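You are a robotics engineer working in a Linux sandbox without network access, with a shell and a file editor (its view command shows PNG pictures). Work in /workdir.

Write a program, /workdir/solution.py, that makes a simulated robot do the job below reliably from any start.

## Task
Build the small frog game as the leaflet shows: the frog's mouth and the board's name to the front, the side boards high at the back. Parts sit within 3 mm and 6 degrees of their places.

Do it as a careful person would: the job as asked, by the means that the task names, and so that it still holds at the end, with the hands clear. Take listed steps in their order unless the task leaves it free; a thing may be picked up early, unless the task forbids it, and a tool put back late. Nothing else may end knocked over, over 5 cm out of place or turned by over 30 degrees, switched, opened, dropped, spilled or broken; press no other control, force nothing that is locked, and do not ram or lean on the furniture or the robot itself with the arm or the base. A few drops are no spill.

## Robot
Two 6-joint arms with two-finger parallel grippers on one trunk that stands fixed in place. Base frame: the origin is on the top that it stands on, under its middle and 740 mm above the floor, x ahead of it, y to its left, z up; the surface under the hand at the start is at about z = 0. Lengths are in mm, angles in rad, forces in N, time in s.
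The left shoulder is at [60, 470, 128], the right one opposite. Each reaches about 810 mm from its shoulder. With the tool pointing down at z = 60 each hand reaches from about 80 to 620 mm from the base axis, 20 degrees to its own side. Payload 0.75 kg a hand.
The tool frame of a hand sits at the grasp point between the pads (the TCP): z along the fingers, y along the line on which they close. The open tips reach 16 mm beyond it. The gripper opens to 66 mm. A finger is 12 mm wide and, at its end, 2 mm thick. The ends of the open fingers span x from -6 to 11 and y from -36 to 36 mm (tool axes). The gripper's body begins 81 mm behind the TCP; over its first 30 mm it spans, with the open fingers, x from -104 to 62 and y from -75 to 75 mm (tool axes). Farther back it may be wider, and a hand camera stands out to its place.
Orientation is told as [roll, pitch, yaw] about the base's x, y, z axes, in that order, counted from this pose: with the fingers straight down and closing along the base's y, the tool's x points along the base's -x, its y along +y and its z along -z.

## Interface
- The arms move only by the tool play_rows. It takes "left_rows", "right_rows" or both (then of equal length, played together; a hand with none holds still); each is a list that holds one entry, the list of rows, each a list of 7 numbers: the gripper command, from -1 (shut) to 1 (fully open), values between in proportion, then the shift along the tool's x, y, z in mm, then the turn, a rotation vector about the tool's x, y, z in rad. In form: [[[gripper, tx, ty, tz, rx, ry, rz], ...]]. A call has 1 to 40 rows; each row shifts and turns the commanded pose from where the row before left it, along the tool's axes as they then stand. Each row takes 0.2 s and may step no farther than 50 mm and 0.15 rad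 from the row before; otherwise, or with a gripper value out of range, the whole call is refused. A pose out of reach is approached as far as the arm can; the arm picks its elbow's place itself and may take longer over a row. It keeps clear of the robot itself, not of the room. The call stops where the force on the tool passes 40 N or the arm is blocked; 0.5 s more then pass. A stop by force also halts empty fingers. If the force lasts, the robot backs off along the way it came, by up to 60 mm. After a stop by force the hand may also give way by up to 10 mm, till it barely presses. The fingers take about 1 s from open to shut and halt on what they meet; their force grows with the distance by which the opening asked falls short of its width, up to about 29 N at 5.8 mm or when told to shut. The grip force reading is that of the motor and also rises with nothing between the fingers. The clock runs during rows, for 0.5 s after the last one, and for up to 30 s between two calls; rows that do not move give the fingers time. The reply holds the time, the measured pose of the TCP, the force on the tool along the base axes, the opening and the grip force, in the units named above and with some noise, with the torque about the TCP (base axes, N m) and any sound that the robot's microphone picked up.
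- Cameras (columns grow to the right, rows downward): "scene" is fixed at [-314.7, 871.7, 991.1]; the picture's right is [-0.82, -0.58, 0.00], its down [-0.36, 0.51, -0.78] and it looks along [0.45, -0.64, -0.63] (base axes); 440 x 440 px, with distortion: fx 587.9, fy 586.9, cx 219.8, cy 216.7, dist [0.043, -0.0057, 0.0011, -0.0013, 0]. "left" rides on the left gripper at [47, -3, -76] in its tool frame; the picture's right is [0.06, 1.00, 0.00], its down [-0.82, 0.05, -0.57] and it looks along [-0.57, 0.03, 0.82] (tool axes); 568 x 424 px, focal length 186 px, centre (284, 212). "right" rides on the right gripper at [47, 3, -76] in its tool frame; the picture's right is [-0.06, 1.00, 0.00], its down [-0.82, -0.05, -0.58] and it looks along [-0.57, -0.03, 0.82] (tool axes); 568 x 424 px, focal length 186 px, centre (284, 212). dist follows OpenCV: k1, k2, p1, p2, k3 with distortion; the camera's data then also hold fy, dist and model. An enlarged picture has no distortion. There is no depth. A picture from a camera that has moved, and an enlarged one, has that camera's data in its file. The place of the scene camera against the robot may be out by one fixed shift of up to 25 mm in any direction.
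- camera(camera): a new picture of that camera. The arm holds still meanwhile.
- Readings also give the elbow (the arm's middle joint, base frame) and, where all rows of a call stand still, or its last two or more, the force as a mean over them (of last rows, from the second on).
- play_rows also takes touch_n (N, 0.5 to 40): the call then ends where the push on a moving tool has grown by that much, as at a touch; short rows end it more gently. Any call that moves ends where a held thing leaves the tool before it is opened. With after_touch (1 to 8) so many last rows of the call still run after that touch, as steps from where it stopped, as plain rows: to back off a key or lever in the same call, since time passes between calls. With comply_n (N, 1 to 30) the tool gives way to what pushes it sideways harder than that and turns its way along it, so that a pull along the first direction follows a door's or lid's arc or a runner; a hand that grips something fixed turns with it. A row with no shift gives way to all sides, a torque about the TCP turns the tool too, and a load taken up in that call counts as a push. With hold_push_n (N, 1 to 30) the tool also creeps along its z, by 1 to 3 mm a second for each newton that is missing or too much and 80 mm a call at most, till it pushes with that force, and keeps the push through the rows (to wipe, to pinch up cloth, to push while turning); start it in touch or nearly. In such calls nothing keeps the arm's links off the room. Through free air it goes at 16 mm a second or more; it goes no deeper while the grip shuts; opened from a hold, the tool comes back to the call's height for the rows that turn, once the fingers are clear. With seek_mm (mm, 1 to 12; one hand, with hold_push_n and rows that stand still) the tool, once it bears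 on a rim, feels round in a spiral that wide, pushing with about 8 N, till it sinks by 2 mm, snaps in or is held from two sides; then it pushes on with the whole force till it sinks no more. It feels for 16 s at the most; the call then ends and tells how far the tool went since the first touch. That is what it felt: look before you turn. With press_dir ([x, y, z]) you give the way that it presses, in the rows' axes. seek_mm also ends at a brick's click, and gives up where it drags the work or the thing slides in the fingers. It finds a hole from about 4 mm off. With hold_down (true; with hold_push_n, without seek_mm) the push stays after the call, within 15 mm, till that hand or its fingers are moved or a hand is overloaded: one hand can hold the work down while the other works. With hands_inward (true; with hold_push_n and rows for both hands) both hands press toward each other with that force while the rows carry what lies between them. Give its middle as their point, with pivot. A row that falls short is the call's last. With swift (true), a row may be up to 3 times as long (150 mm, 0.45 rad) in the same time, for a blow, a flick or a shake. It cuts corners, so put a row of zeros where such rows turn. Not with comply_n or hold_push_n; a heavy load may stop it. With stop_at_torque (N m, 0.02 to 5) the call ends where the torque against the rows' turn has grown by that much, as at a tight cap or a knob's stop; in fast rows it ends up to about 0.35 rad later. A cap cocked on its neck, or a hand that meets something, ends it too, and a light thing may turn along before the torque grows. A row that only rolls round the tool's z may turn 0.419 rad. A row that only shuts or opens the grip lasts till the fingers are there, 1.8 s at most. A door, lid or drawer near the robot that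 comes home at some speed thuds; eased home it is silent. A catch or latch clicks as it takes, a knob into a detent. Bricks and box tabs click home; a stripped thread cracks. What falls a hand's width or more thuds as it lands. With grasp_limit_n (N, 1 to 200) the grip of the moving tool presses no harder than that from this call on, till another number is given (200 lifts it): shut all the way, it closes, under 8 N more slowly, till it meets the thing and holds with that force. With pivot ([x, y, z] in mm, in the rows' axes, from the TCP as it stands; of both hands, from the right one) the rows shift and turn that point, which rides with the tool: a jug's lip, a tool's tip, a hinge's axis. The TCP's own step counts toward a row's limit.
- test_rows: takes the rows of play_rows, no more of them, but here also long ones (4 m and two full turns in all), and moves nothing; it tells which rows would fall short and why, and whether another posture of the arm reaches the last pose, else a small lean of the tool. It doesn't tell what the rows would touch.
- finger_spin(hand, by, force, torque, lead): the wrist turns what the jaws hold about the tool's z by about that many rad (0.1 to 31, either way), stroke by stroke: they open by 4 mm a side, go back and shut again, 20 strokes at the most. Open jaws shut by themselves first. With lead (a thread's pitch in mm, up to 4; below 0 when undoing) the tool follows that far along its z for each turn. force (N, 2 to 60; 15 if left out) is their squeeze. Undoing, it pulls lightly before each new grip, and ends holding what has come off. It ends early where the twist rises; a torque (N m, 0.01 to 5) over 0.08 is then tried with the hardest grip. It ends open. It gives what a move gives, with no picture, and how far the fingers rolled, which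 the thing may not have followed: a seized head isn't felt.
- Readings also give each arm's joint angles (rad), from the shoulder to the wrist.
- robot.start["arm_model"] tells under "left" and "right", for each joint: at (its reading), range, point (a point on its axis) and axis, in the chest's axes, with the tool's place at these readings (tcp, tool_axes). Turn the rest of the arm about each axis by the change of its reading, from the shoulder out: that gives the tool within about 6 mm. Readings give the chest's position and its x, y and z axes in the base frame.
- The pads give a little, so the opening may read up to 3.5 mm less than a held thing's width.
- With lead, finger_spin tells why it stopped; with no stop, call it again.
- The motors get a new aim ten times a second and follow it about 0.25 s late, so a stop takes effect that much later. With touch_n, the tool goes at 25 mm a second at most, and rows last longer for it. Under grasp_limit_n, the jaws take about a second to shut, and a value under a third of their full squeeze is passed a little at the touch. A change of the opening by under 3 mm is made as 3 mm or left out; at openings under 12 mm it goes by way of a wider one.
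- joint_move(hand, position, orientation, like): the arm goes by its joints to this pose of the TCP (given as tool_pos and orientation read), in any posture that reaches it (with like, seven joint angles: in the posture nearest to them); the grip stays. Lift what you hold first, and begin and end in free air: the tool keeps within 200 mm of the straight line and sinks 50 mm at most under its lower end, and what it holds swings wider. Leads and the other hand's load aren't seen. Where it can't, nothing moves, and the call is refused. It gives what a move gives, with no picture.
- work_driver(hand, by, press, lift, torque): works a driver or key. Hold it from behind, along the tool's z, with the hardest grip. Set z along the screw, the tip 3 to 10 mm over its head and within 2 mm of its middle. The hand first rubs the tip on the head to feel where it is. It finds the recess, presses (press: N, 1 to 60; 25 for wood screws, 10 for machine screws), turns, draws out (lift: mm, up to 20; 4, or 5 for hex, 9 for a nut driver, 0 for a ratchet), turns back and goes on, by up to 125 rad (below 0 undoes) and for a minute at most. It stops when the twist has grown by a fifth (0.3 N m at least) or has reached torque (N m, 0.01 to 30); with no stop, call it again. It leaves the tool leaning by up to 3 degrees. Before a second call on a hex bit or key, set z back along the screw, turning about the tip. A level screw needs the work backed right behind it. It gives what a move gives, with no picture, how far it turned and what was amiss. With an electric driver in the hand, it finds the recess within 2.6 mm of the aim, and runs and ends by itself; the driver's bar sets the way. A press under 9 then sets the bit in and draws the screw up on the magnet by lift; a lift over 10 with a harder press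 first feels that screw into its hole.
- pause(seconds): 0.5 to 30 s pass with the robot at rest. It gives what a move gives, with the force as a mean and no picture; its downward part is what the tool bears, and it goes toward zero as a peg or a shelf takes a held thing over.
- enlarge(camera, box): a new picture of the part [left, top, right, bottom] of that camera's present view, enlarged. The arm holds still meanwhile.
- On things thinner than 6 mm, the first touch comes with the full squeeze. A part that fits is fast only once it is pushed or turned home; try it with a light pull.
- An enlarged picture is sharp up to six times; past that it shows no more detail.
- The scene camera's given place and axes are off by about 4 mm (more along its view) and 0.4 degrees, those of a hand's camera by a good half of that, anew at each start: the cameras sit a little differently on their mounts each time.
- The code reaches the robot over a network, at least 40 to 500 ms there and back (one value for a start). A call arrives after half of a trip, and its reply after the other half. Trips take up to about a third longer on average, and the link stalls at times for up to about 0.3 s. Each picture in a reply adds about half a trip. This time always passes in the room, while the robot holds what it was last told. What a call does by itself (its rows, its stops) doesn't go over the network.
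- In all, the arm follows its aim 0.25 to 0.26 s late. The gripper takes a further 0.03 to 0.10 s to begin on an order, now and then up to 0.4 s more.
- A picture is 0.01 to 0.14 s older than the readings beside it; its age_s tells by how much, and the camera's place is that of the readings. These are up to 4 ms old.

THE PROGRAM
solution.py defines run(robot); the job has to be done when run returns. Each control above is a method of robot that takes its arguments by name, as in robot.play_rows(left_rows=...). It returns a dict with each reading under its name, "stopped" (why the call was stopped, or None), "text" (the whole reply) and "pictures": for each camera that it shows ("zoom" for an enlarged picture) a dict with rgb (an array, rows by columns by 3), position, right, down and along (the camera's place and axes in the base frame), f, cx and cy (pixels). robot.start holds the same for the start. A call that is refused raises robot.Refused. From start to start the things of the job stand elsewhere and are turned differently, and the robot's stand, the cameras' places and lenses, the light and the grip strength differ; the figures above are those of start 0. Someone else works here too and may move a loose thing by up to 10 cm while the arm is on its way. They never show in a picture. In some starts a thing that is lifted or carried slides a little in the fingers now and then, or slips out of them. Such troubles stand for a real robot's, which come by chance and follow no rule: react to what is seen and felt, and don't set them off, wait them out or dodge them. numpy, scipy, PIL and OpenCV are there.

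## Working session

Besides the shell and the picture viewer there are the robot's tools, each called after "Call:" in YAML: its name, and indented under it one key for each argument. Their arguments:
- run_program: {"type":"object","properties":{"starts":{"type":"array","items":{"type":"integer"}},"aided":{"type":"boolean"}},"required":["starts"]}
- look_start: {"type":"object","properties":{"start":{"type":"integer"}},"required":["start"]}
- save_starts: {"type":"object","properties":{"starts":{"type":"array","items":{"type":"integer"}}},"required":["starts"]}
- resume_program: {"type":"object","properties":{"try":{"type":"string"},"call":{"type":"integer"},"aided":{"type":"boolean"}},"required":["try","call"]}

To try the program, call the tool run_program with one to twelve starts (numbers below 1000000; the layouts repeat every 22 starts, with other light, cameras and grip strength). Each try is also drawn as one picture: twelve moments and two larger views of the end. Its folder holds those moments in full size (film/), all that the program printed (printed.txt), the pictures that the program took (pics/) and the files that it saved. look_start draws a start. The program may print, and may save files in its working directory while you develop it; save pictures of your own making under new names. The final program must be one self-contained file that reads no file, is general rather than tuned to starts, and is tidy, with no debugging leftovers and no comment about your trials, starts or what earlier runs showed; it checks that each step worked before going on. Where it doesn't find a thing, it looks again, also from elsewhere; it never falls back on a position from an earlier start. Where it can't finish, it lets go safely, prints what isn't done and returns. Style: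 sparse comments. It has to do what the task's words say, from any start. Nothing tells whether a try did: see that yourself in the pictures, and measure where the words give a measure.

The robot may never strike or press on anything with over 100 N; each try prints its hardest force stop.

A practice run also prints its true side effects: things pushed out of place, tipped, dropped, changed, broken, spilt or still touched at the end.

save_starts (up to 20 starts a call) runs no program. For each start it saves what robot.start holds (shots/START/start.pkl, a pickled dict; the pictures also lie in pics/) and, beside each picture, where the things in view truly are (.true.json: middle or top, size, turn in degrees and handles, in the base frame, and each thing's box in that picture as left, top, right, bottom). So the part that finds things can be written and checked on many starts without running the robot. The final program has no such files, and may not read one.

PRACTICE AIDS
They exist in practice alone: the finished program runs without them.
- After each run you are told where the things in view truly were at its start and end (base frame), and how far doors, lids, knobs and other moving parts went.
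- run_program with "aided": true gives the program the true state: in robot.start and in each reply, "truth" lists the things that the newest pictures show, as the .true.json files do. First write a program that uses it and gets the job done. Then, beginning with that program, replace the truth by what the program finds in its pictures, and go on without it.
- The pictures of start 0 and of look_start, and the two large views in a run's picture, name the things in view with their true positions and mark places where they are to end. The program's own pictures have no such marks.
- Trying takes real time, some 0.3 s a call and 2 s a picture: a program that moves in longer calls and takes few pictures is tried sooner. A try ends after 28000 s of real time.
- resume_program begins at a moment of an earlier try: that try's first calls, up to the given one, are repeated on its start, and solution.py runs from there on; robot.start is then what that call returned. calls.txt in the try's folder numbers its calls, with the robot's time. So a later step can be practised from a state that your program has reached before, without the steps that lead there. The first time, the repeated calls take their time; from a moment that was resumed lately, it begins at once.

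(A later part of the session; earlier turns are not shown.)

```bash
cd /workdir && cat dev/lib.py dev/resume.py dev/seg.sh dev/hook.py dev/truth.py; ls dev; cat src/c_models.py
```

```text
import glob,pickle,sys,json,time
for _f in sorted(glob.glob('/workdir/src/[a-x]_*.py')): exec(compile(open(_f).read(),_f,'exec'))
sys.path.insert(0,'/workdir/dev')
from sheet import sheet
np.set_printoptions(precision=2,suppress=True,linewidth=200)
KINDS={k.name:k for k in (BOX,FROG,STAND,WHEEL,BRIDGE,POST,NAME,SIDE,HOLDER,LEAFLET)}
def draw(view,items,others=(),s=2,gamma=1.):
    im=cv2.resize(view.rgb,None,fx=s,fy=s,interpolation=cv2.INTER_CUBIC)
    if gamma!=1: im=(255*(im/255.)**gamma).astype(np.uint8)
    for shape,T in items:
        i=visible_edges(view,shape,T,others)
        if not len(i): continue
        uv,al,n=edge_frames(view,shape,T,i); off,tr=find_edges(view,uv,al,n,2,shape.pale)
        for p,o,t in zip(uv,off,tr):
            cv2.circle(im,tuple(np.round(((p+.5)*s-.5)*8).astype(int)),8,(0,255,255) if abs(o)<1.2 and t>.2 else (255,0,255),-1,cv2.LINE_AA,3)
    return im
def crop(view,shape,T,im,s=2,pad=15):
    uv=np.clip(view.project(apply(T,shape.corners)),0,view.size); a=np.maximum(uv.min(0)-pad,0); b=np.minimum(uv.max(0)+pad,view.size)
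    a,b=(a*s).astype(int),(b*s).astype(int); return im[a[1]:b[1],a[0]:b[0]]
def outline(im,view,shape,T,s=2,col=(255,255,0)):
    m=cv2.resize(view.silhouette(shape,T),None,fx=s,fy=s,interpolation=cv2.INTER_NEAREST)
    cv2.drawContours(im,cv2.findContours(m,cv2.RETR_LIST,cv2.CHAIN_APPROX_NONE)[0],-1,col,1)
from scipy.spatial import cKDTree
def fitdims(build,P,free,data,rounds=5,reach=3,verbose=True,sig=[30,30,30,.2,.2,.2],ps=3.):
    """data: list of [views,T,others]"""
    for it in range(rounds):
        S=build(P); key=lambda s:np.hstack([s.P,s.n1+s.n2,np.abs(s.tangent)]); D=[]
        for k in free:
            S2=build({**P,k:P[k]+.01}); d,j=cKDTree(key(S2)).query(key(S)); D.append(np.where(d[:,None]<.1,(S2.P[j]-S.P)/.01,0))
        D=np.array(D); H=np.eye(len(free))/ps**2; g=np.zeros(len(free)); sh=[]
        for d in data:
            f=refine(d[0],S,d[1],spread(*sig),[d[2]]*len(d[0]),(reach,2),d[1]); d[1]=T=f.T; sh.append(f.share)
            Hh=np.zeros((6+len(free),)*2); Hh[:6,:6]=np.diag(1/np.array(sig)**2); gg=np.zeros(6+len(free))
            for v in d[0]:
                i=visible_edges(v,S,T,d[2])
                if not len(i): continue
                uv,al,n=edge_frames(v,S,T,i); e,tr=find_edges(v,uv,al,n,reach); C=inverse(v.T)@T; Q=apply(C,S.P[i]); xy=Q[:,:2]/Q[:,2:]
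                pull=np.column_stack([n,-np.sum(n*xy,1)])*v.f/Q[:,2:]@C[:3,:3]
                J=np.hstack([pull,np.cross(S.P[i],pull),np.einsum('knj,nj->nk',D[:,i],pull)]); w=tr/(1+(e/(reach*.4))**2/2)**2
                Hh+=J.T@(J*w[:,None]); gg+=J.T@(w*e)
            K=Hh[6:,:6]@np.linalg.inv(Hh[:6,:6]); H+=Hh[6:,6:]-K@Hh[:6,6:]; g+=gg[6:]-K@gg[:6]
        dx=np.linalg.solve(H,g)
        for k,x in zip(free,dx): P[k]+=float(np.clip(x,-1.5,1.5))
    sd=np.sqrt(np.diag(np.linalg.inv(H)))
    if verbose: print('share',np.round(np.percentile(sh,[0,50,100]),2),' '.join(f'{k}={P[k]:.2f}({s:.2f})' for k,s in zip(free,sd)))
    return build(P)
ALL=pickle.load(open('/workdir/dev/truth.pkl','rb'))
exec(open('/workdir/dev/truth.py').read())
def fitto(i,w,h): k=min(w/i.shape[1],h/i.shape[0]); return cv2.resize(i,None,fx=k,fy=k,interpolation=cv2.INTER_AREA)
def fitsheet(data,S,name='a.png',cols=3,size=500,gamma=.7):
    sheet([fitto(crop(d[0][0],S,d[1],draw(d[0][0],[(S,d[1])],d[2],gamma=gamma)),size,size*.75) for d in data],name,cols)
class FakeRobot:
    def __init__(s,n): s.start=pickle.load(open(f'/workdir/shots/{n}/start.pkl','rb'))
def runlog(run):
    L=pickle.load(open(sorted(glob.glob(f'/workdir/runs/{run}*/log.pkl'),key=len)[0],'rb'))
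    return L
_SH={}
def unpack(e):
    v=View(cv2.imdecode(e['png'],1),e['f'],e['centre'],e['T'])
    oth=[]
    for solids,T,m in e['others']:
        key=np.vstack(solids).round(2).tobytes()
        if key not in _SH: _SH[key]=Shape(solids,spacing=30)
        oth.append((_SH[key],T,m))
    return v,oth
def entry(e):
    vs=[unpack(x) for x in e['views']]
    return [v for v,_ in vs],KINDS.get(e['kind']),[o for _,o in vs]
def show(run,ids,name='a.png',cols=2,s=1.3,gamma=.75,cropped=False):
    L=runlog(run); ims=[]
    for i in ids:
        vs,k,oths=entry(L[i])
        for v,oth in zip(vs,oths):
            im=draw(v,[(k.shape,L[i]['fit'])] if k else [],oth,s=s,gamma=gamma)
            if cropped: im=fitto(crop(v,k.shape,L[i]['fit'],im,s=s,pad=25),500,400)
            im=np.ascontiguousarray(im); cv2.putText(im,f"{i} {L[i]['share']:.2f}",(4,16),0,.55,(255,255,255),2); ims.append(im)
    sheet(ims,name,cols)
def state(run,n):
    d=pickle.loads(pickle.load(open(sorted(glob.glob(f'/workdir/runs/{run}*/states.pkl'),key=len)[0],'rb'))[n])
    class R: start=d['start']; Refused=ValueError
    for p in R.start['pictures'].values(): p['rgb']=np.zeros((424,568,3),np.uint8)
    W=Builder(R); W.box.place,W.box.cov=d['place'],d['cov']; vars(W).update(d['extra']); W.things=[]
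    SEATS=[s for _,ss in STEPS for s in ss]
    for a,s in zip(W.arms,d['arms']):
        a.friction.state,a.friction.cov=s.pop('fs'),s.pop('fc'); vars(a).update(s)
    for name,local,who,seat,width in d['things']:
        t=Thing(KINDS[name]); t.local=local; t.grasp=Grasp(**width) if isinstance(width,dict) else Grasp(None,width,width+12) if width else None
        t.carrier=None if who is None else W.box if who=='box' else W.arms[who]; t.seat=None if seat is None else SEATS[seat]; W.things.append(t)
    return W
def tilt(T): return round(np.arccos(-T[2,2])/DEG)
import sys,pickle,glob,zlib,base64
S=pickle.load(open(sorted(glob.glob(f'/workdir/runs/{sys.argv[1]}*/states.pkl'),key=len)[0],'rb'))
if len(sys.argv)<3: print(sorted(S)); sys.exit()
n=int(sys.argv[2])
open('/workdir/dev/_state.py','w').write(f"\nimport zlib,base64\nRESUME=({n},zlib.decompress(base64.b64decode({base64.b64encode(zlib.compress(S[n]))!r})))\n")
#!/bin/bash
# seg.sh RUN FROM TO : log lines between these calls
awk -v a=$2 -v b=$3 '{n=substr($1,2,length($1)-2)+0} n>=a && n<=b' /workdir/runs/$1/log.txt | sed -E 's/ +/ /g; s/\[ /[/g; s/ \]/]/g' | cut -c1-${4:-170}

# ---- development hook
import pickle, time, traceback, sys
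np.set_printoptions(precision=1, suppress=True, linewidth=200)
LOG = []
class Spy:
    def __init__(s, robot): s.robot, s.start, s.Refused, s.n, s.truth, s.last, s.pics = robot, robot.start, robot.Refused, 0, robot.start.get('truth'), robot.start, 0
    def __getattr__(s, name):
        f = getattr(s.robot, name)
        def call(**k):
            r = f(**k); s.n += 1; s.pics += name in ('camera', 'enlarge')
            if r.get('truth') and name in ('camera', 'enlarge'): s.truth = r['truth']
            if name == 'play_rows': s.last = r
            if r.get('stopped'): say('STOP', r['stopped'], r.get('left_tool_pos'), r.get('right_tool_pos'), r.get('left_grip_width'), r.get('right_grip_width'))
            return r
        return call
SPY = None; W = None
OUT = open('log.txt', 'w')
def say(*a): print(f'[{SPY.n}]', *a, file=OUT, flush=True)
def f6(d): return f'{np.round(d[:3],1)} {np.round(d[3:]/DEG,1)}'
def true_near(kind, T):
    if not SPY.truth: return None
    c = [U @ flat(0, 0, 0, 2*np.pi*k/kind.turns) for K, U in truth_things(SPY.truth) if K is kind for k in range(kind.turns)]
    return min(c, key=lambda U: np.linalg.norm(difference(T, U) * [1,1,1,30,30,30]), default=None)
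NAMES = {id(k.shape): k for k in (BOX, FROG, STAND, WHEEL, BRIDGE, POST, NAME, SIDE, HOLDER, LEAFLET)}
_search = search
def search(views, shape, guesses, doubt, others, reach, **k):
    fit = _search(views, shape, guesses, doubt, others, reach, **k); kind = NAMES[id(shape)]
    caller = sys._getframe(1).f_code.co_name
    if caller == 'sight': caller = sys._getframe(2).f_code.co_name
    if caller == 'identify' or kind is LEAFLET: return fit
    U = true_near(kind, fit.T) if fit.share > .3 else None
    say(f'  #{len(LOG)} {caller} {kind.name} share {fit.share:.2f} n {fit.count} moved', f6(difference(guesses[0], fit.T)), '' if U is None else '| vs truth ' + f6(difference(U, fit.T)))
    LOG.append(dict(tag=caller, kind=kind.name, views=[pack(v, o) for v, o in zip(views, others)], fit=fit.T, share=fit.share, guesses=guesses, doubt=doubt, reach=reach, kw=k, truth=SPY.truth, call=SPY.n))
    return fit
def pack(v, others):
    if not hasattr(v, 'png'): v.png = cv2.imencode('.png', v.rgb)[1]
    return dict(png=v.png, f=v.f, centre=v.centre, T=v.T, others=[(s.solids, T, m) for s, T, m in others])
def wrap(cls, name, after=None, before=None):
    f = getattr(cls, name)
    def g(s, *a, **k):
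        if before: before(s, *a, **k)
        r = f(s, *a, **k)
        if after: after(s, r, *a, **k)
        return r
    setattr(cls, name, g)
def tilt(T): return round(np.arccos(-T[2, 2]) / DEG)
wrap(Planner, 'next_move', lambda s, r, *a: r and say('PLAN', r[1].kind.name, r[0].arm.side, 'from', r[1].T[:3, 3], 'to', r[0].goal[:3, 3], 'tilt', tilt(r[1].T @ r[0].grasp.T), 'cost %.1f' % r[0].cost, 'handover' if r[0].taker else 'stop lean %.0f' % (lean_of(r[0].goal) / DEG) if r[0].seat is None else '', 't %.0f' % SPY.last['time']))
wrap(Watcher, 'travel', lambda s, r, arm, goal: say(' travel', arm.side, goal[:3, 3], 'off', f6(difference(goal, arm.T))))
wrap(Calibration, 'update', lambda s, r, *a: r or say('  box sighting REJECTED'))
wrap(Arm, 'grip', lambda s, r, o: say(' grip', s.side, o, '->', s.width))
wrap(Arm, 'settle', lambda s, r, T, tol, *a, **k: say('  settle %.1f/%.1f' % (r, tol)))
_follow = Arm.follow
def follow(s, poses, free=True):
    _follow(s, poses, free)
    fr = sys._getframe(1)
    if fr.f_code.co_name in ('circle', 'sink'): fr = sys._getframe(2)
    if fr.f_code.co_name == 'lower' and not free:
        say('  circle' if len(poses) == 24 else '  lower', fr.f_locals['stage'], 'at', f6(difference(fr.f_locals['goal'], fr.f_locals['part'].T)), 'F', np.array(SPY.last[s.side + '_wrist_force']), 'w', s.width)
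Arm.follow = follow
wrap(Builder, 'lower', lambda s, r, *a: r or say('  BLOCKED'))
STATES = {}
SEATS = [s for _, ss in STEPS for s in ss]
def dump_state(W):
    who = lambda c: None if c is None else 'box' if c is W.box else W.arms.index(c)
    st = {k: v for k, v in W.arms[0].robot.start.items() if k not in ('pictures', 'text', 'truth')}
    st['pictures'] = {c: {k: v for k, v in p.items() if k != 'rgb'} for c, p in W.arms[0].robot.start['pictures'].items()}
    return pickle.dumps(dict(start=st, place=W.box.place, cov=W.box.cov, extra={k: v for k, v in vars(W).items() if k not in ('arms', 'box', 'things', 'views', 'survey', 'unseen', 'fixed', 'robot', 'body', 'failures', 'hints', 'aim', 'inspected', 'squared')},
        arms=[dict(error=a.error, fs=a.friction.state, fc=a.friction.cov, opening=a.opening, read=a.read, width=a.width, command=a.command, adrift=a.adrift, angles=a.angles) for a in W.arms],
        things=[(t.kind.name, t.local, who(t.carrier), next((i for i, s in enumerate(SEATS) if s is t.seat), None), t.grasp and vars(t.grasp)) for t in W.things]))
def load_state(robot, blob):
    global SPY, W
    d = pickle.loads(blob); SPY = Spy(robot); SPY.start = d['start']
    for p in SPY.start['pictures'].values(): p['rgb'] = np.zeros((424, 568, 3), np.uint8)
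    SPY.last = {**d['start'], **robot.start}
    W = Builder(SPY); W.box.place, W.box.cov = d['place'], d['cov']; vars(W).update(d['extra']); W.things = []
    for a, s in zip(W.arms, d['arms']):
        a.friction.state, a.friction.cov = s.pop('fs'), s.pop('fc'); vars(a).update({'adrift': False, **s})
    for name, local, who, seat, width in d['things']:
        t = Thing(next(k for k in NAMES.values() if k.name == name)); t.local = local; t.grasp = Grasp(**width) if isinstance(width, dict) else Grasp(None, width, width + 12) if width else None
        t.carrier = None if who is None else W.box if who == 'box' else W.arms[who]; t.seat = None if seat is None else SEATS[seat]; W.things.append(t)
def remember(*a, **k): STATES[SPY.n] = dump_state(W)
wrap(Planner, 'next_move', before=remember)
wrap(Builder, 'place', before=remember)
wrap(Builder, 'recover', before=lambda s: (say('TROUBLE', sys.exc_info()[1], 't %.0f' % SPY.last['time']), remember()))
wrap(Surveyor, 'scan', before=lambda s: (say('SCAN', s.lost, [t.kind.name for t in s.missing()]), remember()))
def log_tile(s, arm, view):
    LOG.append(dict(tag='tile', kind=None, views=[pack(view, s.blockers(None, arm))], share=0, truth=SPY.truth, call=SPY.n, side=arm.side, box=s.box.T, known=[(t.kind.name, t.T) for t in s.known()]))
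    say(f'  #{len(LOG)-1} tile', arm.side, view.T[:3, 3], [(t['name'], t['centre'], t['yaw'], t['tilt']) for t in SPY.truth or [] if t['tilt'] > 3])
wrap(Surveyor, 'discover', before=log_tile)
def log_admit(s, r, view, others, kind, fit):
    U = true_near(kind, fit.T)
    if r or fit.share > .5 and fit.count > 40: say('   ', 'ADMIT' if r else 'lead', kind.name, 'share %.2f n %d fill %.2f' % (fit.share, fit.count, view.fill(kind, fit.T, others)), fit.T[:3, 3], '' if U is None else '| vs truth ' + f6(difference(U, fit.T)))
wrap(Surveyor, 'admit', log_admit)
wrap(Surveyor, 'find_leaflet', lambda s, r, *a: say('LEAFLET', [t.T[:3, 3] if true_near(LEAFLET, t.T) is None else f6(difference(true_near(LEAFLET, t.T), t.T)) for t in s.known() if t.kind is LEAFLET]))
wrap(Builder, 'square', before=lambda s, p, a: (say('SQUARE', p.kind.name), remember()))
wrap(Builder, 'prop', before=lambda s, p: (say('PROP', p.kind.name), remember()))
wrap(Builder, 'inspect', lambda s, r, p, *a: say(' inspected', p.kind.name, 'off %.1f turned %.1f' % (r[0], r[3:].sum() / DEG), [(t['centre'], t['yaw'], t['tilt']) for t in SPY.truth or [] if t['name'].endswith(p.kind.name) and np.linalg.norm(t['centre'][:2] - p.T[:2, 3]) < 30]))
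RESUME = None
def main(W): W.build()
def run(robot):
    global SPY, W
    t0 = time.time()
    if RESUME: load_state(robot, RESUME[1]); SPY.n = RESUME[0]
    else: SPY = Spy(robot); W = Builder(SPY)
    try: main(W)
    except Exception: print(traceback.format_exc()[-400:]); say(traceback.format_exc())
    finally:
        say('END', [(t['name'], t['centre'], t['yaw'], t['tilt']) for t in SPY.truth or []])
        pickle.dump(LOG, open('log.pkl', 'wb')); pickle.dump(STATES, open('states.pkl', 'wb')); print('calls', SPY.n, 'pics', SPY.pics, 'real %.0f cpu %.0f' % (time.time() - t0, time.process_time()))
        for a in W.arms: say(a.side, np.round(a.error * 1e3, 0), np.round(a.friction.state.T * 1e3, 1))
def truth_things(ts):
    out=[]
    for t in ts:
        for key,k in (('game box',BOX),('iron frog',FROG),('stand',STAND),('wheel',WHEEL),('bridge',BRIDGE),('post',POST),('name',NAME),('side',SIDE),('holder',HOLDER),('game leaflet',LEAFLET)):
            if key in t['name']:
                out.append((k,flat(*t['centre'][:2],70 if k is BOX else t['foot_top_z'][0],t['yaw']*DEG+(np.pi/2 if k is HOLDER else 0))@flat(0,5 if k is FROG else 0)))
    return out
_state.py
aid.py
base0.py
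build.sh
check.py
dbg1.py
dbg2.py
dry.py
ex1.py
hook.py
kin0.py
lib.py
models.py
resume.py
seg.sh
sheet.py
sub.py
t_box.py
truth.pkl
truth.py
x_board.py
x_boards.py
x_box.py
x_col.py
x_col2.py
x_creep.py
x_disc.py
x_fric.py
x_hyst.py
x_insert.py
x_leaf.py
x_near.py
x_scan.py
x_seam.py
x_short.py
x_sq.py
x_survey.py
x_wake.py

# ------------------------------------------------------------------- parts
# Each part's origin is the middle of its underside; the box's is the middle of its top, its front toward -y.

BOX_TOP, POST_FOOT = 70.0, 21.0
HOLES = [(s * 92, y) for s in (1, -1) for y in (75, 15, -60)] + [(0, 80), (0, -65)]
CORNERS = [(sx * 143, sy * 118) for sy in (1, -1) for sx in (1, -1)]
PINS = [(s * x, y) for s in (1, -1) for x, y in ((31, 12), (39, -65), (66, -60), (118, -60))]
FINGER_MIDDLE = 2.5
# A tint weighs a pixel's lightness, redness and yellowness; the two figures are where it begins and is full.
GREEN, RED = ((0, -1, 0), 0.13, 0.3), ((0, 1, 0), 0.28, 0.48)
YELLOW, BLACK = ((0, 0.5, 1), 0.15, 0.4), ((-1, 0, -1), 0.3, 0.7)


class Grasp:
    """The tool's pose T in a part's frame, the part's width there and the opening to come with."""

    def __init__(self, T, width, opening, cost=0.0, firm=True):
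        self.T, self.width, self.opening, self.cost, self.firm = T, width, opening, cost, firm


def pinch(place, width, opening, cost=0.0, tip=0.0, firm=True, tilts=(0, 15, -15, 28, -28, 40, -40)):
    """The grasps that close along the y of place, with the point of the pads that is tip mm past the TCP on it.
    One that isn't firm will only do for moving a part to where it can be taken better."""
    return [Grasp(place @ flat(0, 0, 0, flip) @ pose(turn(EY * tilt * DEG) @ DOWN) @ flat(-FINGER_MIDDLE, 0, -tip),
                  width, opening, cost + (tilt / 30) ** 2, firm) for flip in (0, np.pi) for tilt in tilts]


class Kind:
    """shape is fitted to pictures, bulk is kept clear of; depth is how far above its seat the part engages,
    play marks the shifts and turns that its seat leaves free, and twists are the grasps to set it straight with.
    sides are the directions in which it may come to lie, and handles the places and widths to take it by then."""

    def __init__(self, name, shape, bulk=None, tint=None, turns=1, depth=0.0, holds=(), play=(0,) * 6, twists=(),
                 sides=(), handles=()):
        self.name, self.shape, self.tint = name, shape, tint
        self.turns, self.depth, self.play = turns, depth, np.array(play)
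        self.rests, self.handles = [np.eye(4)] + [self.laid(unit(np.array(side))) for side in sides], handles
        self.bulk = Shape(shape.solids if bulk is None else bulk, spacing=9)
        self.ends = np.array([(x, 0, 0) for x in (shape.corners[:, 0].min(), shape.corners[:, 0].max())])
        palm = Room([(PALM, np.eye(4))])
        self.grasps = [g for hold in holds for g in hold if palm.clearance(self.bulk, inverse(g.T), table=False) > 6]
        self.twists = twists or self.grasps

    def laid(self, direction, short=0.0):
        """Its pose on the floor when tipped till this direction points down, or till it's that short of it."""
        axis = unit(np.cross(direction, -EZ) + 1e-6 * EX)
        T = pivoted(np.eye(4), turn(axis * max(np.arccos(-direction[2]) - short, 0)), self.shape.middle)
        return shifted(T, -apply(T, self.shape.corners)[:, 2].min() * EZ)

    def rescues(self, T):
        """The grasps for a part that lies at T; they cost by how far they leave it from upright."""
        floor, grasps = apply(T, self.shape.corners)[:, 2].min(), []
        for place, width in self.handles:
            middle, line = (T @ place)[:3, 3], (T @ place)[:3, 1]
            x = unit(np.cross(line, EZ))
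            level = pose(np.column_stack([x, line, np.cross(x, line)]), middle)
            for g in pinch(level, width, min(width + 22, 66), tip=8, tilts=(0, 20, -20, 36, -36, 44, -44, 50, -50)):
                gripper = hand(g.opening)
                lift = max(floor + 3.5 - apply(g.T, gripper.corners)[:, 2].min(), 0)
                tool = inverse(T) @ shifted(g.T, lift * EZ)
                if (abs(line[2]) < 0.5 and lift < 8
                        and Room([(gripper, tool)]).clearance(self.shape, np.eye(4), 1, False) > 0):
                    grasps.append(Grasp(tool, width, g.opening, 20 * lean_of(self.laid(tool[:3, 2], SET_TILT)), False))
        return grasps


SET_TILT = 42 * DEG
PALM_SOLIDS = [block((-34, 34), (-75, 75), (-77, -112)), block((-34, 34), (-34, 34), (-112, -230)),
               block((-114, -34), (-28, 28), (-96, -146)), block((34, 64), (-12, 12), (-80, -95))]
PALM = Shape(PALM_SOLIDS, spacing=14)
LINK = Shape([block((-32, 32), (-32, 32), (-25, 310))], spacing=25)
FOOT = Shape([drum(0, 0, (0, 22), 102), drum(0, 0, (22, 80), 70), drum(0, 0, (80, 175), 55)], spacing=20)
KEEP_OUT = Shape([drum(0, 0, (0, 84), 114, 24)], spacing=12)
POLE = Shape([drum(0, 0, (0, 38), 52), drum(0, 0, (38, 80), 37),
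              np.vstack([ring(0, 0, 70, 21, 8), ring(-175, 0, 570, 21, 8)])], spacing=20)
BEYOND = Shape([block((150, 1200), (580, 1200), (0, 900))], spacing=2000)


@functools.cache
def hand(width, camera=True):
    finger = np.vstack([block((-4, 10), (0, 2.5), (16,)), block((-29, 27), (2, 25), (-60, -77))])
    knuckle = np.vstack([block((0, 22), (2, 20), (-40,)), block((0, 33), (2, 25), (-52, -70))])
    return Shape([(s + (0, width / 2, 0)) * (1, side, 1) for s in (finger, knuckle) for side in (1, -1)]
                 + PALM_SOLIDS[:3 + camera], spacing=12)


def make_box():
    tenon = np.vstack([block((-4.8, 4.8), (-4.8, 4.8), (0, 16)), block((-3.8, 3.8), (-3.8, 3.8), (18,))])
    tenons = [tenon + (x, y, 0) for x, y in CORNERS]
    top = Shape([block((-160.1, 160.1), (-135.1, 135.1), (-10, 0))] + tenons,
                [(x, y, 0, 16.7, 10) for x, y in HOLES], spacing=5, pale=True)
    pins = [drum(x, y, (0, 8), 3, 4) for x, y in PINS]
    return Kind("box", top, [block((-160, 160), (-135, 135), (-BOX_TOP, 0))] + tenons + pins)


def make_frog():
    plate = block((-39, 39), (-24, 24), (0, 5.8))
    tongue = drum(0, 0, (34, 34.2), 1, 20) * (15.5, 13.9, 1) + (0, -16.8, 0)
    solids = [plate, egg((0, 2, 23.7), (20.1, 25.2, 17.2), -0.49), tongue,
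              egg((0, -17.9, 30), (18.4, 16, 5)), egg((0, -8.8, 47), (19.1, 18.8, 6.4), -0.73)]
    for s in (1, -1):
        solids += [egg((s * 11, -6.8, 55.1), (5, 5, 5)), egg((s * 18.1, 10.8, 14.6), (6.5, 13.9, 10.3), -0.32)]
    body = np.vstack([block((-24, 24), (-22, 26), (6, 24)), block((-19, 19), (-34,), (30,)),
                      block((-17, 17), (-25, 0), (61,))])
    return Kind("frog", Shape(solids, [(s * 31, 0, 5.8, 3.6, 5.8) for s in (1, -1)]), [plate, body], GREEN,
                depth=11.5, holds=[pinch(flat(0, -11, 17, np.pi / 2), 38, 66, tip=12)],
                sides=[(0, 77, 64), (0, -95, -31), (91, 0, 42), (-91, 0, 42), (46, -83, 31), (-46, -83, 31)],
                handles=[(flat(0, -6, 28, np.pi / 2), 38), (flat(31, 0, 3), 48), (flat(-31, 0, 3), 48)])


def make_stand():
    plate = block((-46, 46), (-23, 23), (0, 5.8))
    upright = [block((25.1, 30.9), (-10.9, 10.9), (5, 29.4))]
    for s in (1, -1):
        upright.append(np.vstack([block((25.1, 30.9), (s * 3.75, s * 10.9), (29.4, 38.2)),
                                  block((25.1, 30.9), (s * 7, s * 10.9), (42.7,))]))
    holes = [(0, 0, 5.8, 17.1, 5.8), (39, 0, 5.8, 3.6, 5.8), (-39, 0, 5.8, 3.6, 5.8)]
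    holds = [pinch(flat(x, 0, z, np.pi / 2), 6, 30, cost) for x in (28, -28) for z, cost in ((28, 0), (36, 2))]
    holds += [pinch(flat(x, 0, 24), 22, 46, 4, tip=9, firm=False) for x in (28, -28)]
    return Kind("mill stand", Shape([plate] + around(upright, 2), holes),
                [plate] + around([block((25, 31), (-11, 11), (5, 43))], 2), BLACK, turns=2, depth=11.5, holds=holds,
                sides=[(0, 95, 31), (93, 0, 38), (0, 0, 1)],
                handles=[(flat(x, 0, 24, np.pi / 2), 6) for x in (28, -28)] + [(flat(x, 0, 3), 46) for x in (0, 30, -30)])


def make_wheel():
    axle = drum(0, 0, (-35.7, 35.7), 2.9, 14)[:, [2, 0, 1]] + (0, 0, 15)
    paddles = block((-22.9, 22.9), (-19.9, 19.9), (-1.1, 1.1))
    shape = Shape([axle] + [apply(pose(turn(EX * s * np.pi / 4), (0, 0, 15)), paddles) for s in (1, -1)])
    holds = [pinch(flat(0, 0, 22), 30, 52)]
    holds += [pinch(pose(turn(EX * a), (0, 0, 15)) @ flat(0, 0, 13), 2.2, 22, 4, tip=9, firm=False)
              for a in (0.785, -0.785)]
    return Kind("paddle wheel", shape, [block((-23, 23), (-15, 15), (0, 30)), block((-36, 36), (-3, 3), (12, 18))],
                YELLOW, turns=2, depth=25, holds=holds, play=(1, 0, 0, 1, 0, 0), twists=pinch(flat(0, 0, 11), 30, 42))


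def make_bridge():
    rim = ring(0, 0, 0, 1, 24)[[0, *range(13), 12], :2]
    arch = [slab(np.vstack([20.5 * b, *(r * (b + side) / 2 for r in (17.7, 20.5) for side in (a, c))]) + (0, 18), 9)
            for a, b, c in zip(rim, rim[1:], rim[2:])]
    leg = [block((17.6, 20.5), (-9, 9), (0, 18)), block((17.6, 33), (-9, 9), (0, 5.8))]
    shape = Shape(arch + around(leg, 2), [(s * 26, 0, 5.8, 3.6, 5.8) for s in (1, -1)])
    hoop = slab([(s * x, z) for s in (1, -1) for x, z in ((20.5, 0), (20.5, 27), (9, 38.5))], 9)
    holds = [pinch(flat(0, 0, 28), 18, 42), pinch(flat(0, 0, 36), 18, 42, 2),
             pinch(flat(0, 0, 18, np.pi / 2), 41, 56, 4, tip=11, firm=False)]
    holds += [pinch(flat(x, 0, 23), 18, 32, 4, tip=9, firm=False) for x in (18, -18)]
    return Kind("bridge", shape, [block((-33, 33), (-9, 9), (0, 6)), hoop], BLACK, turns=2, depth=11.5, holds=holds,
                sides=[(0, 1, 0), (83, 0, 56)],
                handles=[(flat(0, 0, 19, np.pi / 2), 41)] + [(flat(x, 0, 19, a), width) for x in (19, -19)
                                                             for a, width in ((0, 18), (np.pi / 2, 3))])


def make_post():
    pillar = np.vstack([block((3.7, 13), (3.7, 13), (20, 66)), block((5.7, 13), (5.7, 13), (70,))])
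    core = np.vstack([block((-8, 8), (-8, 8), (20, 66)), block((-6, 6), (-6, 6), (70,))])
    foot = [block((5.5, 8), (-8, 8), (0, 20)), block((5.5, 13), (3.7, 13), (0, 20)), block((3.7, 13), (5.5, 13), (0, 20))]
    holds = [pinch(flat(0, 0, 0, a) @ flat(x, 0, z), 26, 50, cost) for a in (0, np.pi / 2)
             for x, z, cost in ((0, 44, 0), (0, 56, 1.5), (15, 70, 25), (-15, 70, 25))]
    return Kind("post", Shape(around([pillar, *foot], 4) + [core]), [block((-13, 13), (-13, 13), (0, 70))], YELLOW,
                turns=4, depth=18, holds=holds, play=(0, 0, 0, 0, 0, 1), sides=[(1, 0, 0), (0, 0, 1)],
                handles=[(flat(0, 0, z, a), 26) for z in (44, 20) for a in (0, np.pi / 2)])


def make_board(name, tint, top, balance, coarse=1):
    xs, zs = np.transpose(top)
    foot = [(xs[0], 0), (xs[-1], 0)]
    holds = [pinch(flat(balance + d, 0, np.interp(balance + d, xs, zs) - deep), 6, 30, (d / 45) ** 2 + cost)
             for d in (0, 30, -30, 55, -55, 80, -80) for deep, cost in ((23, 0), (12, 2))]
    return Kind(name, Shape([slab(foot + top, 2.9)], spacing=np.array([4, 4, 1.6])), [slab(foot + top[::coarse], 3)], tint,
                depth=70, holds=holds, sides=[(0, 16, -99), (0, -16, -99), (0, 1, 0), (0, -1, 0)])


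BOX, FROG, STAND, WHEEL, BRIDGE, POST = make_box(), make_frog(), make_stand(), make_wheel(), make_bridge(), make_post()
NAME = make_board("name board", GREEN, [(134 * u, 108 - 41.5 * u * u) for u in np.linspace(-1, 1, 25)], 0, coarse=4)
SIDE = make_board("side board", RED, [(-109, 35.5), (80, 67.7), (109, 67.7)], 12)
BOARDS = (NAME, SIDE)
MARKS = Shape([drum(x, y, (-1, 0), 20) for x, y in HOLES] + [drum(x, y, (0, 20), 9) for x, y in CORNERS], spacing=40)
HOLDER = Kind("board holder", Shape([block((-60, 60), (-62, 62), (0, 20))], spacing=4))
LEAFLET = Kind("leaflet", Shape([np.array([(x, y, z) for x in (-210, 210)
                                           for y, z in ((-96, 0), (38, 265), (96, 0))])], spacing=12))

# The leaflet's steps, each with its seats in the box's frame.
STEPS = [(FROG, [flat(0, 12)]), (STAND, [flat(0, -65)]), (WHEEL, [flat(0, -65, 17.3)]),
         (BRIDGE, [flat(x, -60) for x in (92, -92)]), (POST, [flat(x, y) for x, y in CORNERS]),
         (NAME, [flat(0, 118)]), (SIDE, [flat(x, 0, 0, np.pi / 2) for x in (143, -143)])]
```

```bash
cd /workdir && cat src/e_arm.py
```

```text
# -------------------------------------------------------------------- arms

UPPER_ARM, ELBOW_BEND, FOREARM, HAND = 305.85, 0.1959, 300.0, 199.8
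JOINT_LOW = np.array([-2.95, -1.7, 0.42, -2.9, 0.3, -2.95])
JOINT_HIGH = np.array([2.95, 1.17, 3.0, 2.9, 2.13, 2.95])
FULL_OPEN = 66.0


class Trouble(Exception):
    pass


class Stopped(Trouble):
    pass


class Unreachable(Trouble):
    pass


def links(shoulder, q):
    R = turn(EZ * q[0])
    upper = pose(R @ turn(EY * (q[1] + ELBOW_BEND)), shoulder)
    return upper, pose(R @ turn(EY * (q[1] + q[2])), apply(upper, EZ * UPPER_ARM))


def forward(shoulder, q):
    fore = links(shoulder, q)[1]
    R = fore[:3, :3] @ turn(EZ * q[3]) @ turn(EY * q[4]) @ turn(EZ * q[5])
    return pose(R, apply(fore, EZ * FOREARM) + R[:, 2] * HAND)


def joints(shoulder, T):
    """The joint angles for a pose of the tool; past its reach the arm is stretched."""
    w = T[:3, 3] - T[:3, 2] * HAND - shoulder
    c = min(max((w @ w - UPPER_ARM ** 2 - FOREARM ** 2) / (2 * UPPER_ARM * FOREARM), -1), 1)
    bend = np.arccos(c)
    lift = np.arctan2(np.hypot(w[0], w[1]), w[2]) - np.arctan2(FOREARM * np.sin(bend), UPPER_ARM + FOREARM * c)
    swing = np.arctan2(w[1], w[0])
    M = (turn(EZ * swing) @ turn(EY * (lift + bend))).T @ T[:3, :3]
    return np.array([swing, lift - ELBOW_BEND, bend + ELBOW_BEND, np.arctan2(M[1, 2], M[0, 2]),
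                     np.arctan2(np.hypot(M[0, 2], M[1, 2]), M[2, 2]), np.arctan2(M[2, 1], -M[2, 0])])


def shortfall(reply):
    return max(map(float, re.findall(r"short by (\d+)", reply["text"])), default=0)


def eased(n):
    t = np.arange(1, n + 1) / n
    return t if n < 4 else 0.5 * t + 0.25 * (1 - np.cos(np.pi * t))


def line(A, B, pace):
    d = difference(A, B)
    n = int(max(np.linalg.norm(d[:3]) / pace, np.linalg.norm(d[3:]) / 0.06)) + 1
    return [A @ step(d * t) for t in eased(n)]


class Friction:
    """Tracks, for each joint, how far the command must lead: a sag plus a play in the direction of travel."""

    def __init__(self):
        self.state = np.array([[0, -4, -7, 0, 0, 0], [5, 10, 6, 2, 2, 4]]).T * 1e-3
        self.cov = np.array([spread(10e-3, 0.2 * play) for play in self.state[:, 1]])
        self.noise = np.array([1.2, 1.5, 2.5, 2.5, 3.5, 2]) * 1e-3

    def lead(self, way):
        return self.state[:, 0] + self.state[:, 1] * way

    def unsettle(self, amount):
        self.cov[:, 0, 0] += amount ** 2

    def learn(self, lead, way):
        if np.abs(lead).max() > 0.12:
            return
        for j in np.flatnonzero(way):
            h = np.array([1, way[j]])
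            gain = self.cov[j] @ h / (h @ self.cov[j] @ h + self.noise[j] ** 2)
            self.state[j] += gain * (lead[j] - h @ self.state[j])
            self.cov[j] -= np.outer(gain, h @ self.cov[j])
        self.state = np.clip(self.state, (-0.08, 0), (0.08, 0.025))


class Arm:
    """An arm and its camera. Its poses are true ones: the readings, corrected by what calibration has found."""

    # Joint offsets, the camera's seat, the shoulder's seat, the bending of shoulder and elbow, and a local rest.
    UNKNOWN = np.array([0.02] * 3 + [0.04] * 3 + [1.8] * 3 + [0.004] * 3 + [2] * 3 + [0.004] * 4
                       + [0.45] * 3 + [0.002] * 3)

    def __init__(self, robot, side):
        self.robot, self.side = robot, side
        start = robot.start
        self.shoulder = np.add(start["chest position"], start["arm_model"][side]["point"][1])
        self.keep_out = Room([(KEEP_OUT, flat(*self.shoulder[:2]))])
        self.error = np.zeros(len(self.UNKNOWN))
        self.friction = Friction()
        self.opening = FULL_OPEN
        self.take(start)
        self.first_view = View.of(start["pictures"][side])
        self.mount = inverse(self.read) @ self.first_view.T
        self.command, self.adrift = self.read, True
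        self.home = pose(DOWN, (*(self.shoulder[:2] + (230, 0)), 270))

    def take(self, reply):
        R = Rotation.from_euler("xyz", reply[self.side + "_orientation"]).as_matrix() @ DOWN
        self.read = pose(R, reply[self.side + "_tool_pos"])
        self.width, self.angles = reply[self.side + "_grip_width"], list(reply[self.side + "_joint angles"])

    @property
    def q(self):
        return joints(self.shoulder, self.read)

    @property
    def T(self):
        return self.true_pose(self.q, self.error)

    def true_pose(self, q, error):
        upper, fore = np.sin(q[1] + ELBOW_BEND), np.sin(q[1] + q[2])
        bending = [0, error[17] * (upper + 0.7 * fore), error[18] * fore, 0, 0, 0]
        seat = pose(turn([error[15], error[16], 0]), self.shoulder + error[12:15])
        return seat @ forward(np.zeros(3), q + error[:6] + bending) @ step(error[19:])

    def lens(self, error=None):
        return self.mount @ step((self.error if error is None else error)[6:12])

    def solve(self, T):
        goal = joints(self.shoulder, T)
        q = goal - self.error[:6]
        for _ in range(2):
            q = q + (goal - joints(self.shoulder, self.true_pose(q, self.error)) + np.pi) % (2 * np.pi) - np.pi
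        return q

    def slack(self, T):
        """The least room to a joint's end, in rad; negative when out of reach."""
        q = joints(self.shoulder, T)
        return min((q - JOINT_LOW).min(), (JOINT_HIGH - q).min())

    def leeway(self, T, gripper):
        """The hand's distance from the zone round its foot that the robot, going by its readings, keeps it out of."""
        if self.keep_out.clearance(gripper, T, 40, table=False) == 40:
            return 40
        return self.keep_out.clearance(gripper, forward(self.shoulder, self.solve(T)), 40, table=False)

    def bodies(self, T=None, width=None):
        T = self.T if T is None else T
        upper, fore = links(self.shoulder, joints(self.shoulder, T))
        return [(hand(2 * round((self.width if width is None else width) / 2)), T), (LINK, fore), (LINK, upper)]

    def in_view(self):
        """The hand as it hides things from its own camera."""
        return hand(2 * round(self.width / 2), False), self.T, 1

    def anchor(self):
        """Rows count from the commanded pose, which no reading tells; this makes it a known one."""
        self.adrift, T = False, shifted(self.read, 10 * EZ)
        angles = Rotation.from_matrix(T[:3, :3] @ DOWN).as_euler("xyz")
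        self.take(self.robot.joint_move(hand=self.side, position=T[:3, 3].tolist(), orientation=angles.tolist(),
                                        like=self.angles))
        self.command = T

    def rows(self, commands):
        rows, last = [], self.command
        grip = float(np.clip(2 * self.opening / FULL_OPEN - 1, -1, 1))
        for T in commands:
            d = difference(last, T)
            n = int(max(np.linalg.norm(d[:3]) / 48, np.linalg.norm(d[3:]) / 0.145)) + 1
            for k in range(n):
                rows.append([grip, *map(float, turn(d[3:] * k / n).T @ d[:3] / n), *map(float, d[3:] / n)])
            last = T
        return rows

    def reaches(self, T):
        """Tells whether the robot's own rule for keeping clear of itself lets the tool go straight to T."""
        rows = self.rows([forward(self.shoulder, self.solve(T))])
        return shortfall(self.robot.test_rows(**{self.side + "_rows": [rows[:40]]})) < 3

    def play(self, commands):
        """Tells whether the last command was in reach."""
        rows = self.rows(commands)
        for i in range(0, len(rows), 40):
            reply = self.robot.play_rows(**{self.side + "_rows": [rows[i:i + 40]]})
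            self.take(reply)
            if reply["stopped"]:
                self.command, self.adrift = self.read, True
                self.friction.unsettle(0.01)
                raise Stopped(reply["stopped"])
        self.command = commands[-1]
        return shortfall(reply) < 1

    def follow(self, poses, free=True):
        """Takes the tool through these poses, one a row; free tells that it touches nothing."""
        last = start = self.q
        way, commands = np.zeros(6), []
        for T in poses:
            q = self.solve(T)
            moved = np.abs(q - last) > 0.001
            way, last = np.where(moved, np.sign(q - last), way), np.where(moved, q, last)
            commands.append(forward(self.shoulder, q + self.friction.lead(way)))
        if self.play(commands) and free:
            self.friction.unsettle(0.0012 + 0.008 * min(np.abs(last - start).max(), 1))
            self.friction.learn(joints(self.shoulder, self.command) - self.q, way)

    def line(self, T, pace=12.0, free=True):
        self.follow(line(self.T, T, pace), free)

    def settle(self, T, tolerance, points=((0, 0, 0),), tries=5, free=True):
        """Corrects till these points of the tool's frame are that near their places; tells how near they came."""
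        for left in range(tries, -1, -1):
            off = apply(T, points) - apply(self.T, points)
            miss = max(np.hypot(off[:, 0], off[:, 1]).max(), np.abs(off[:, 2]).max() / 2.5,
                       np.abs(difference(self.T, T)[3:]).max() * 50)
            if miss < tolerance or not left:
                return miss
            self.follow(line(self.T, T, 6) + [T], free)

    def relax(self):
        self.play([forward(self.shoulder, self.q + self.friction.lead(0))] * 2)

    def grip(self, opening):
        self.opening = opening
        self.play([self.command])

    def look(self, box=None):
        if box is None:
            view = View.of(self.robot.camera(camera=self.side)["pictures"][self.side])
        else:
            view = View.of(self.robot.enlarge(camera=self.side, box=[float(v) for v in box])["pictures"]["zoom"])
        self.read = view.T @ inverse(self.mount)
        view.T = self.T @ self.lens()
        return view

    def look_at(self, points, border):
        """A picture enlarged on these points, with a border of that many mm."""
        whole = self.first_view
        P = apply(inverse(self.T @ self.lens()), points)
        depth = np.maximum(P[:, 2:], 20)
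        uv = np.clip(P[:, :2] / depth * whole.f + whole.centre, 0, whole.size)
        part = np.clip(((np.ptp(uv, axis=0) + 2 * border * whole.f / depth.mean()) / whole.size).max(), 1 / 4, 1)
        corner = np.clip((uv.min(0) + uv.max(0) - whole.size * part) / 2, 0, whole.size * (1 - part))
        return self.look() if part > 0.9 else self.look([*corner, *(corner + whole.size * part)])


class Calibration:
    """A Kalman filter over the box's place and both arms' unknowns, fed with sightings of the box."""

    def __init__(self, arms):
        self.columns = {arm: 3 + i * len(Arm.UNKNOWN) + np.arange(len(Arm.UNKNOWN)) for i, arm in enumerate(arms)}
        self.place = np.zeros(3)
        self.cov = spread(1, 1, 1, *np.tile(Arm.UNKNOWN, len(arms)))

    @property
    def T(self):
        return flat(self.place[0], self.place[1], BOX_TOP, self.place[2])

    def forget(self, columns, sigma):
        self.cov[columns], self.cov[:, columns] = 0, 0
        self.cov[np.ix_(columns, columns)] = spread(*sigma)

    def put_box(self, T):
        self.place = np.array([T[0, 3], T[1, 3], yaw_of(T)])
        self.forget([0, 1, 2], (20, 20, 0.1))

    def nudge_box(self):
        self.cov[:3, :3] += spread(0.4, 0.4, 0.002)

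    def leave(self, arm):
        arm.error[-6:] = 0
        self.forget(self.columns[arm][-6:], Arm.UNKNOWN[-6:])

    def linearise(self, arm, seen):
        """The sighting's departure from what is expected, and how that hangs on the unknowns."""
        q = arm.q

        def departure(x):
            camera = arm.true_pose(q, x[3:]) @ arm.lens(x[3:])
            return difference(inverse(camera) @ flat(x[0], x[1], BOX_TOP, x[2]), seen)

        x = np.concatenate([self.place, arm.error])
        off, J = departure(x), np.zeros((6, len(self.cov)))
        for column, dx in zip([0, 1, 2, *self.columns[arm]], np.eye(len(x)) * 1e-5):
            J[:, column] = (off - departure(x + dx)) / 1e-5
        return off, J

    def doubt(self, arm):
        """The covariance of the box's pose as this arm's camera would see it."""
        _, J = self.linearise(arm, inverse(arm.T @ arm.lens()) @ self.T)
        return J @ self.cov @ J.T

    def update(self, arm, seen, cov):
        """seen: the box in the camera's frame. Tells whether it agrees with the earlier sightings."""
        off, J = self.linearise(arm, seen)
        S = J @ self.cov @ J.T + 2 * cov + spread(0.15, 0.15, 0.15, 0.0007, 0.0007, 0.0007)
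        if off @ np.linalg.solve(S, off) > 60:
            return False
        gain = self.cov @ J.T @ np.linalg.inv(S)
        change = gain @ off
        self.cov -= gain @ S @ gain.T
        self.place += change[:3]
        for each, columns in self.columns.items():
            each.error += change[columns]
        return True
```

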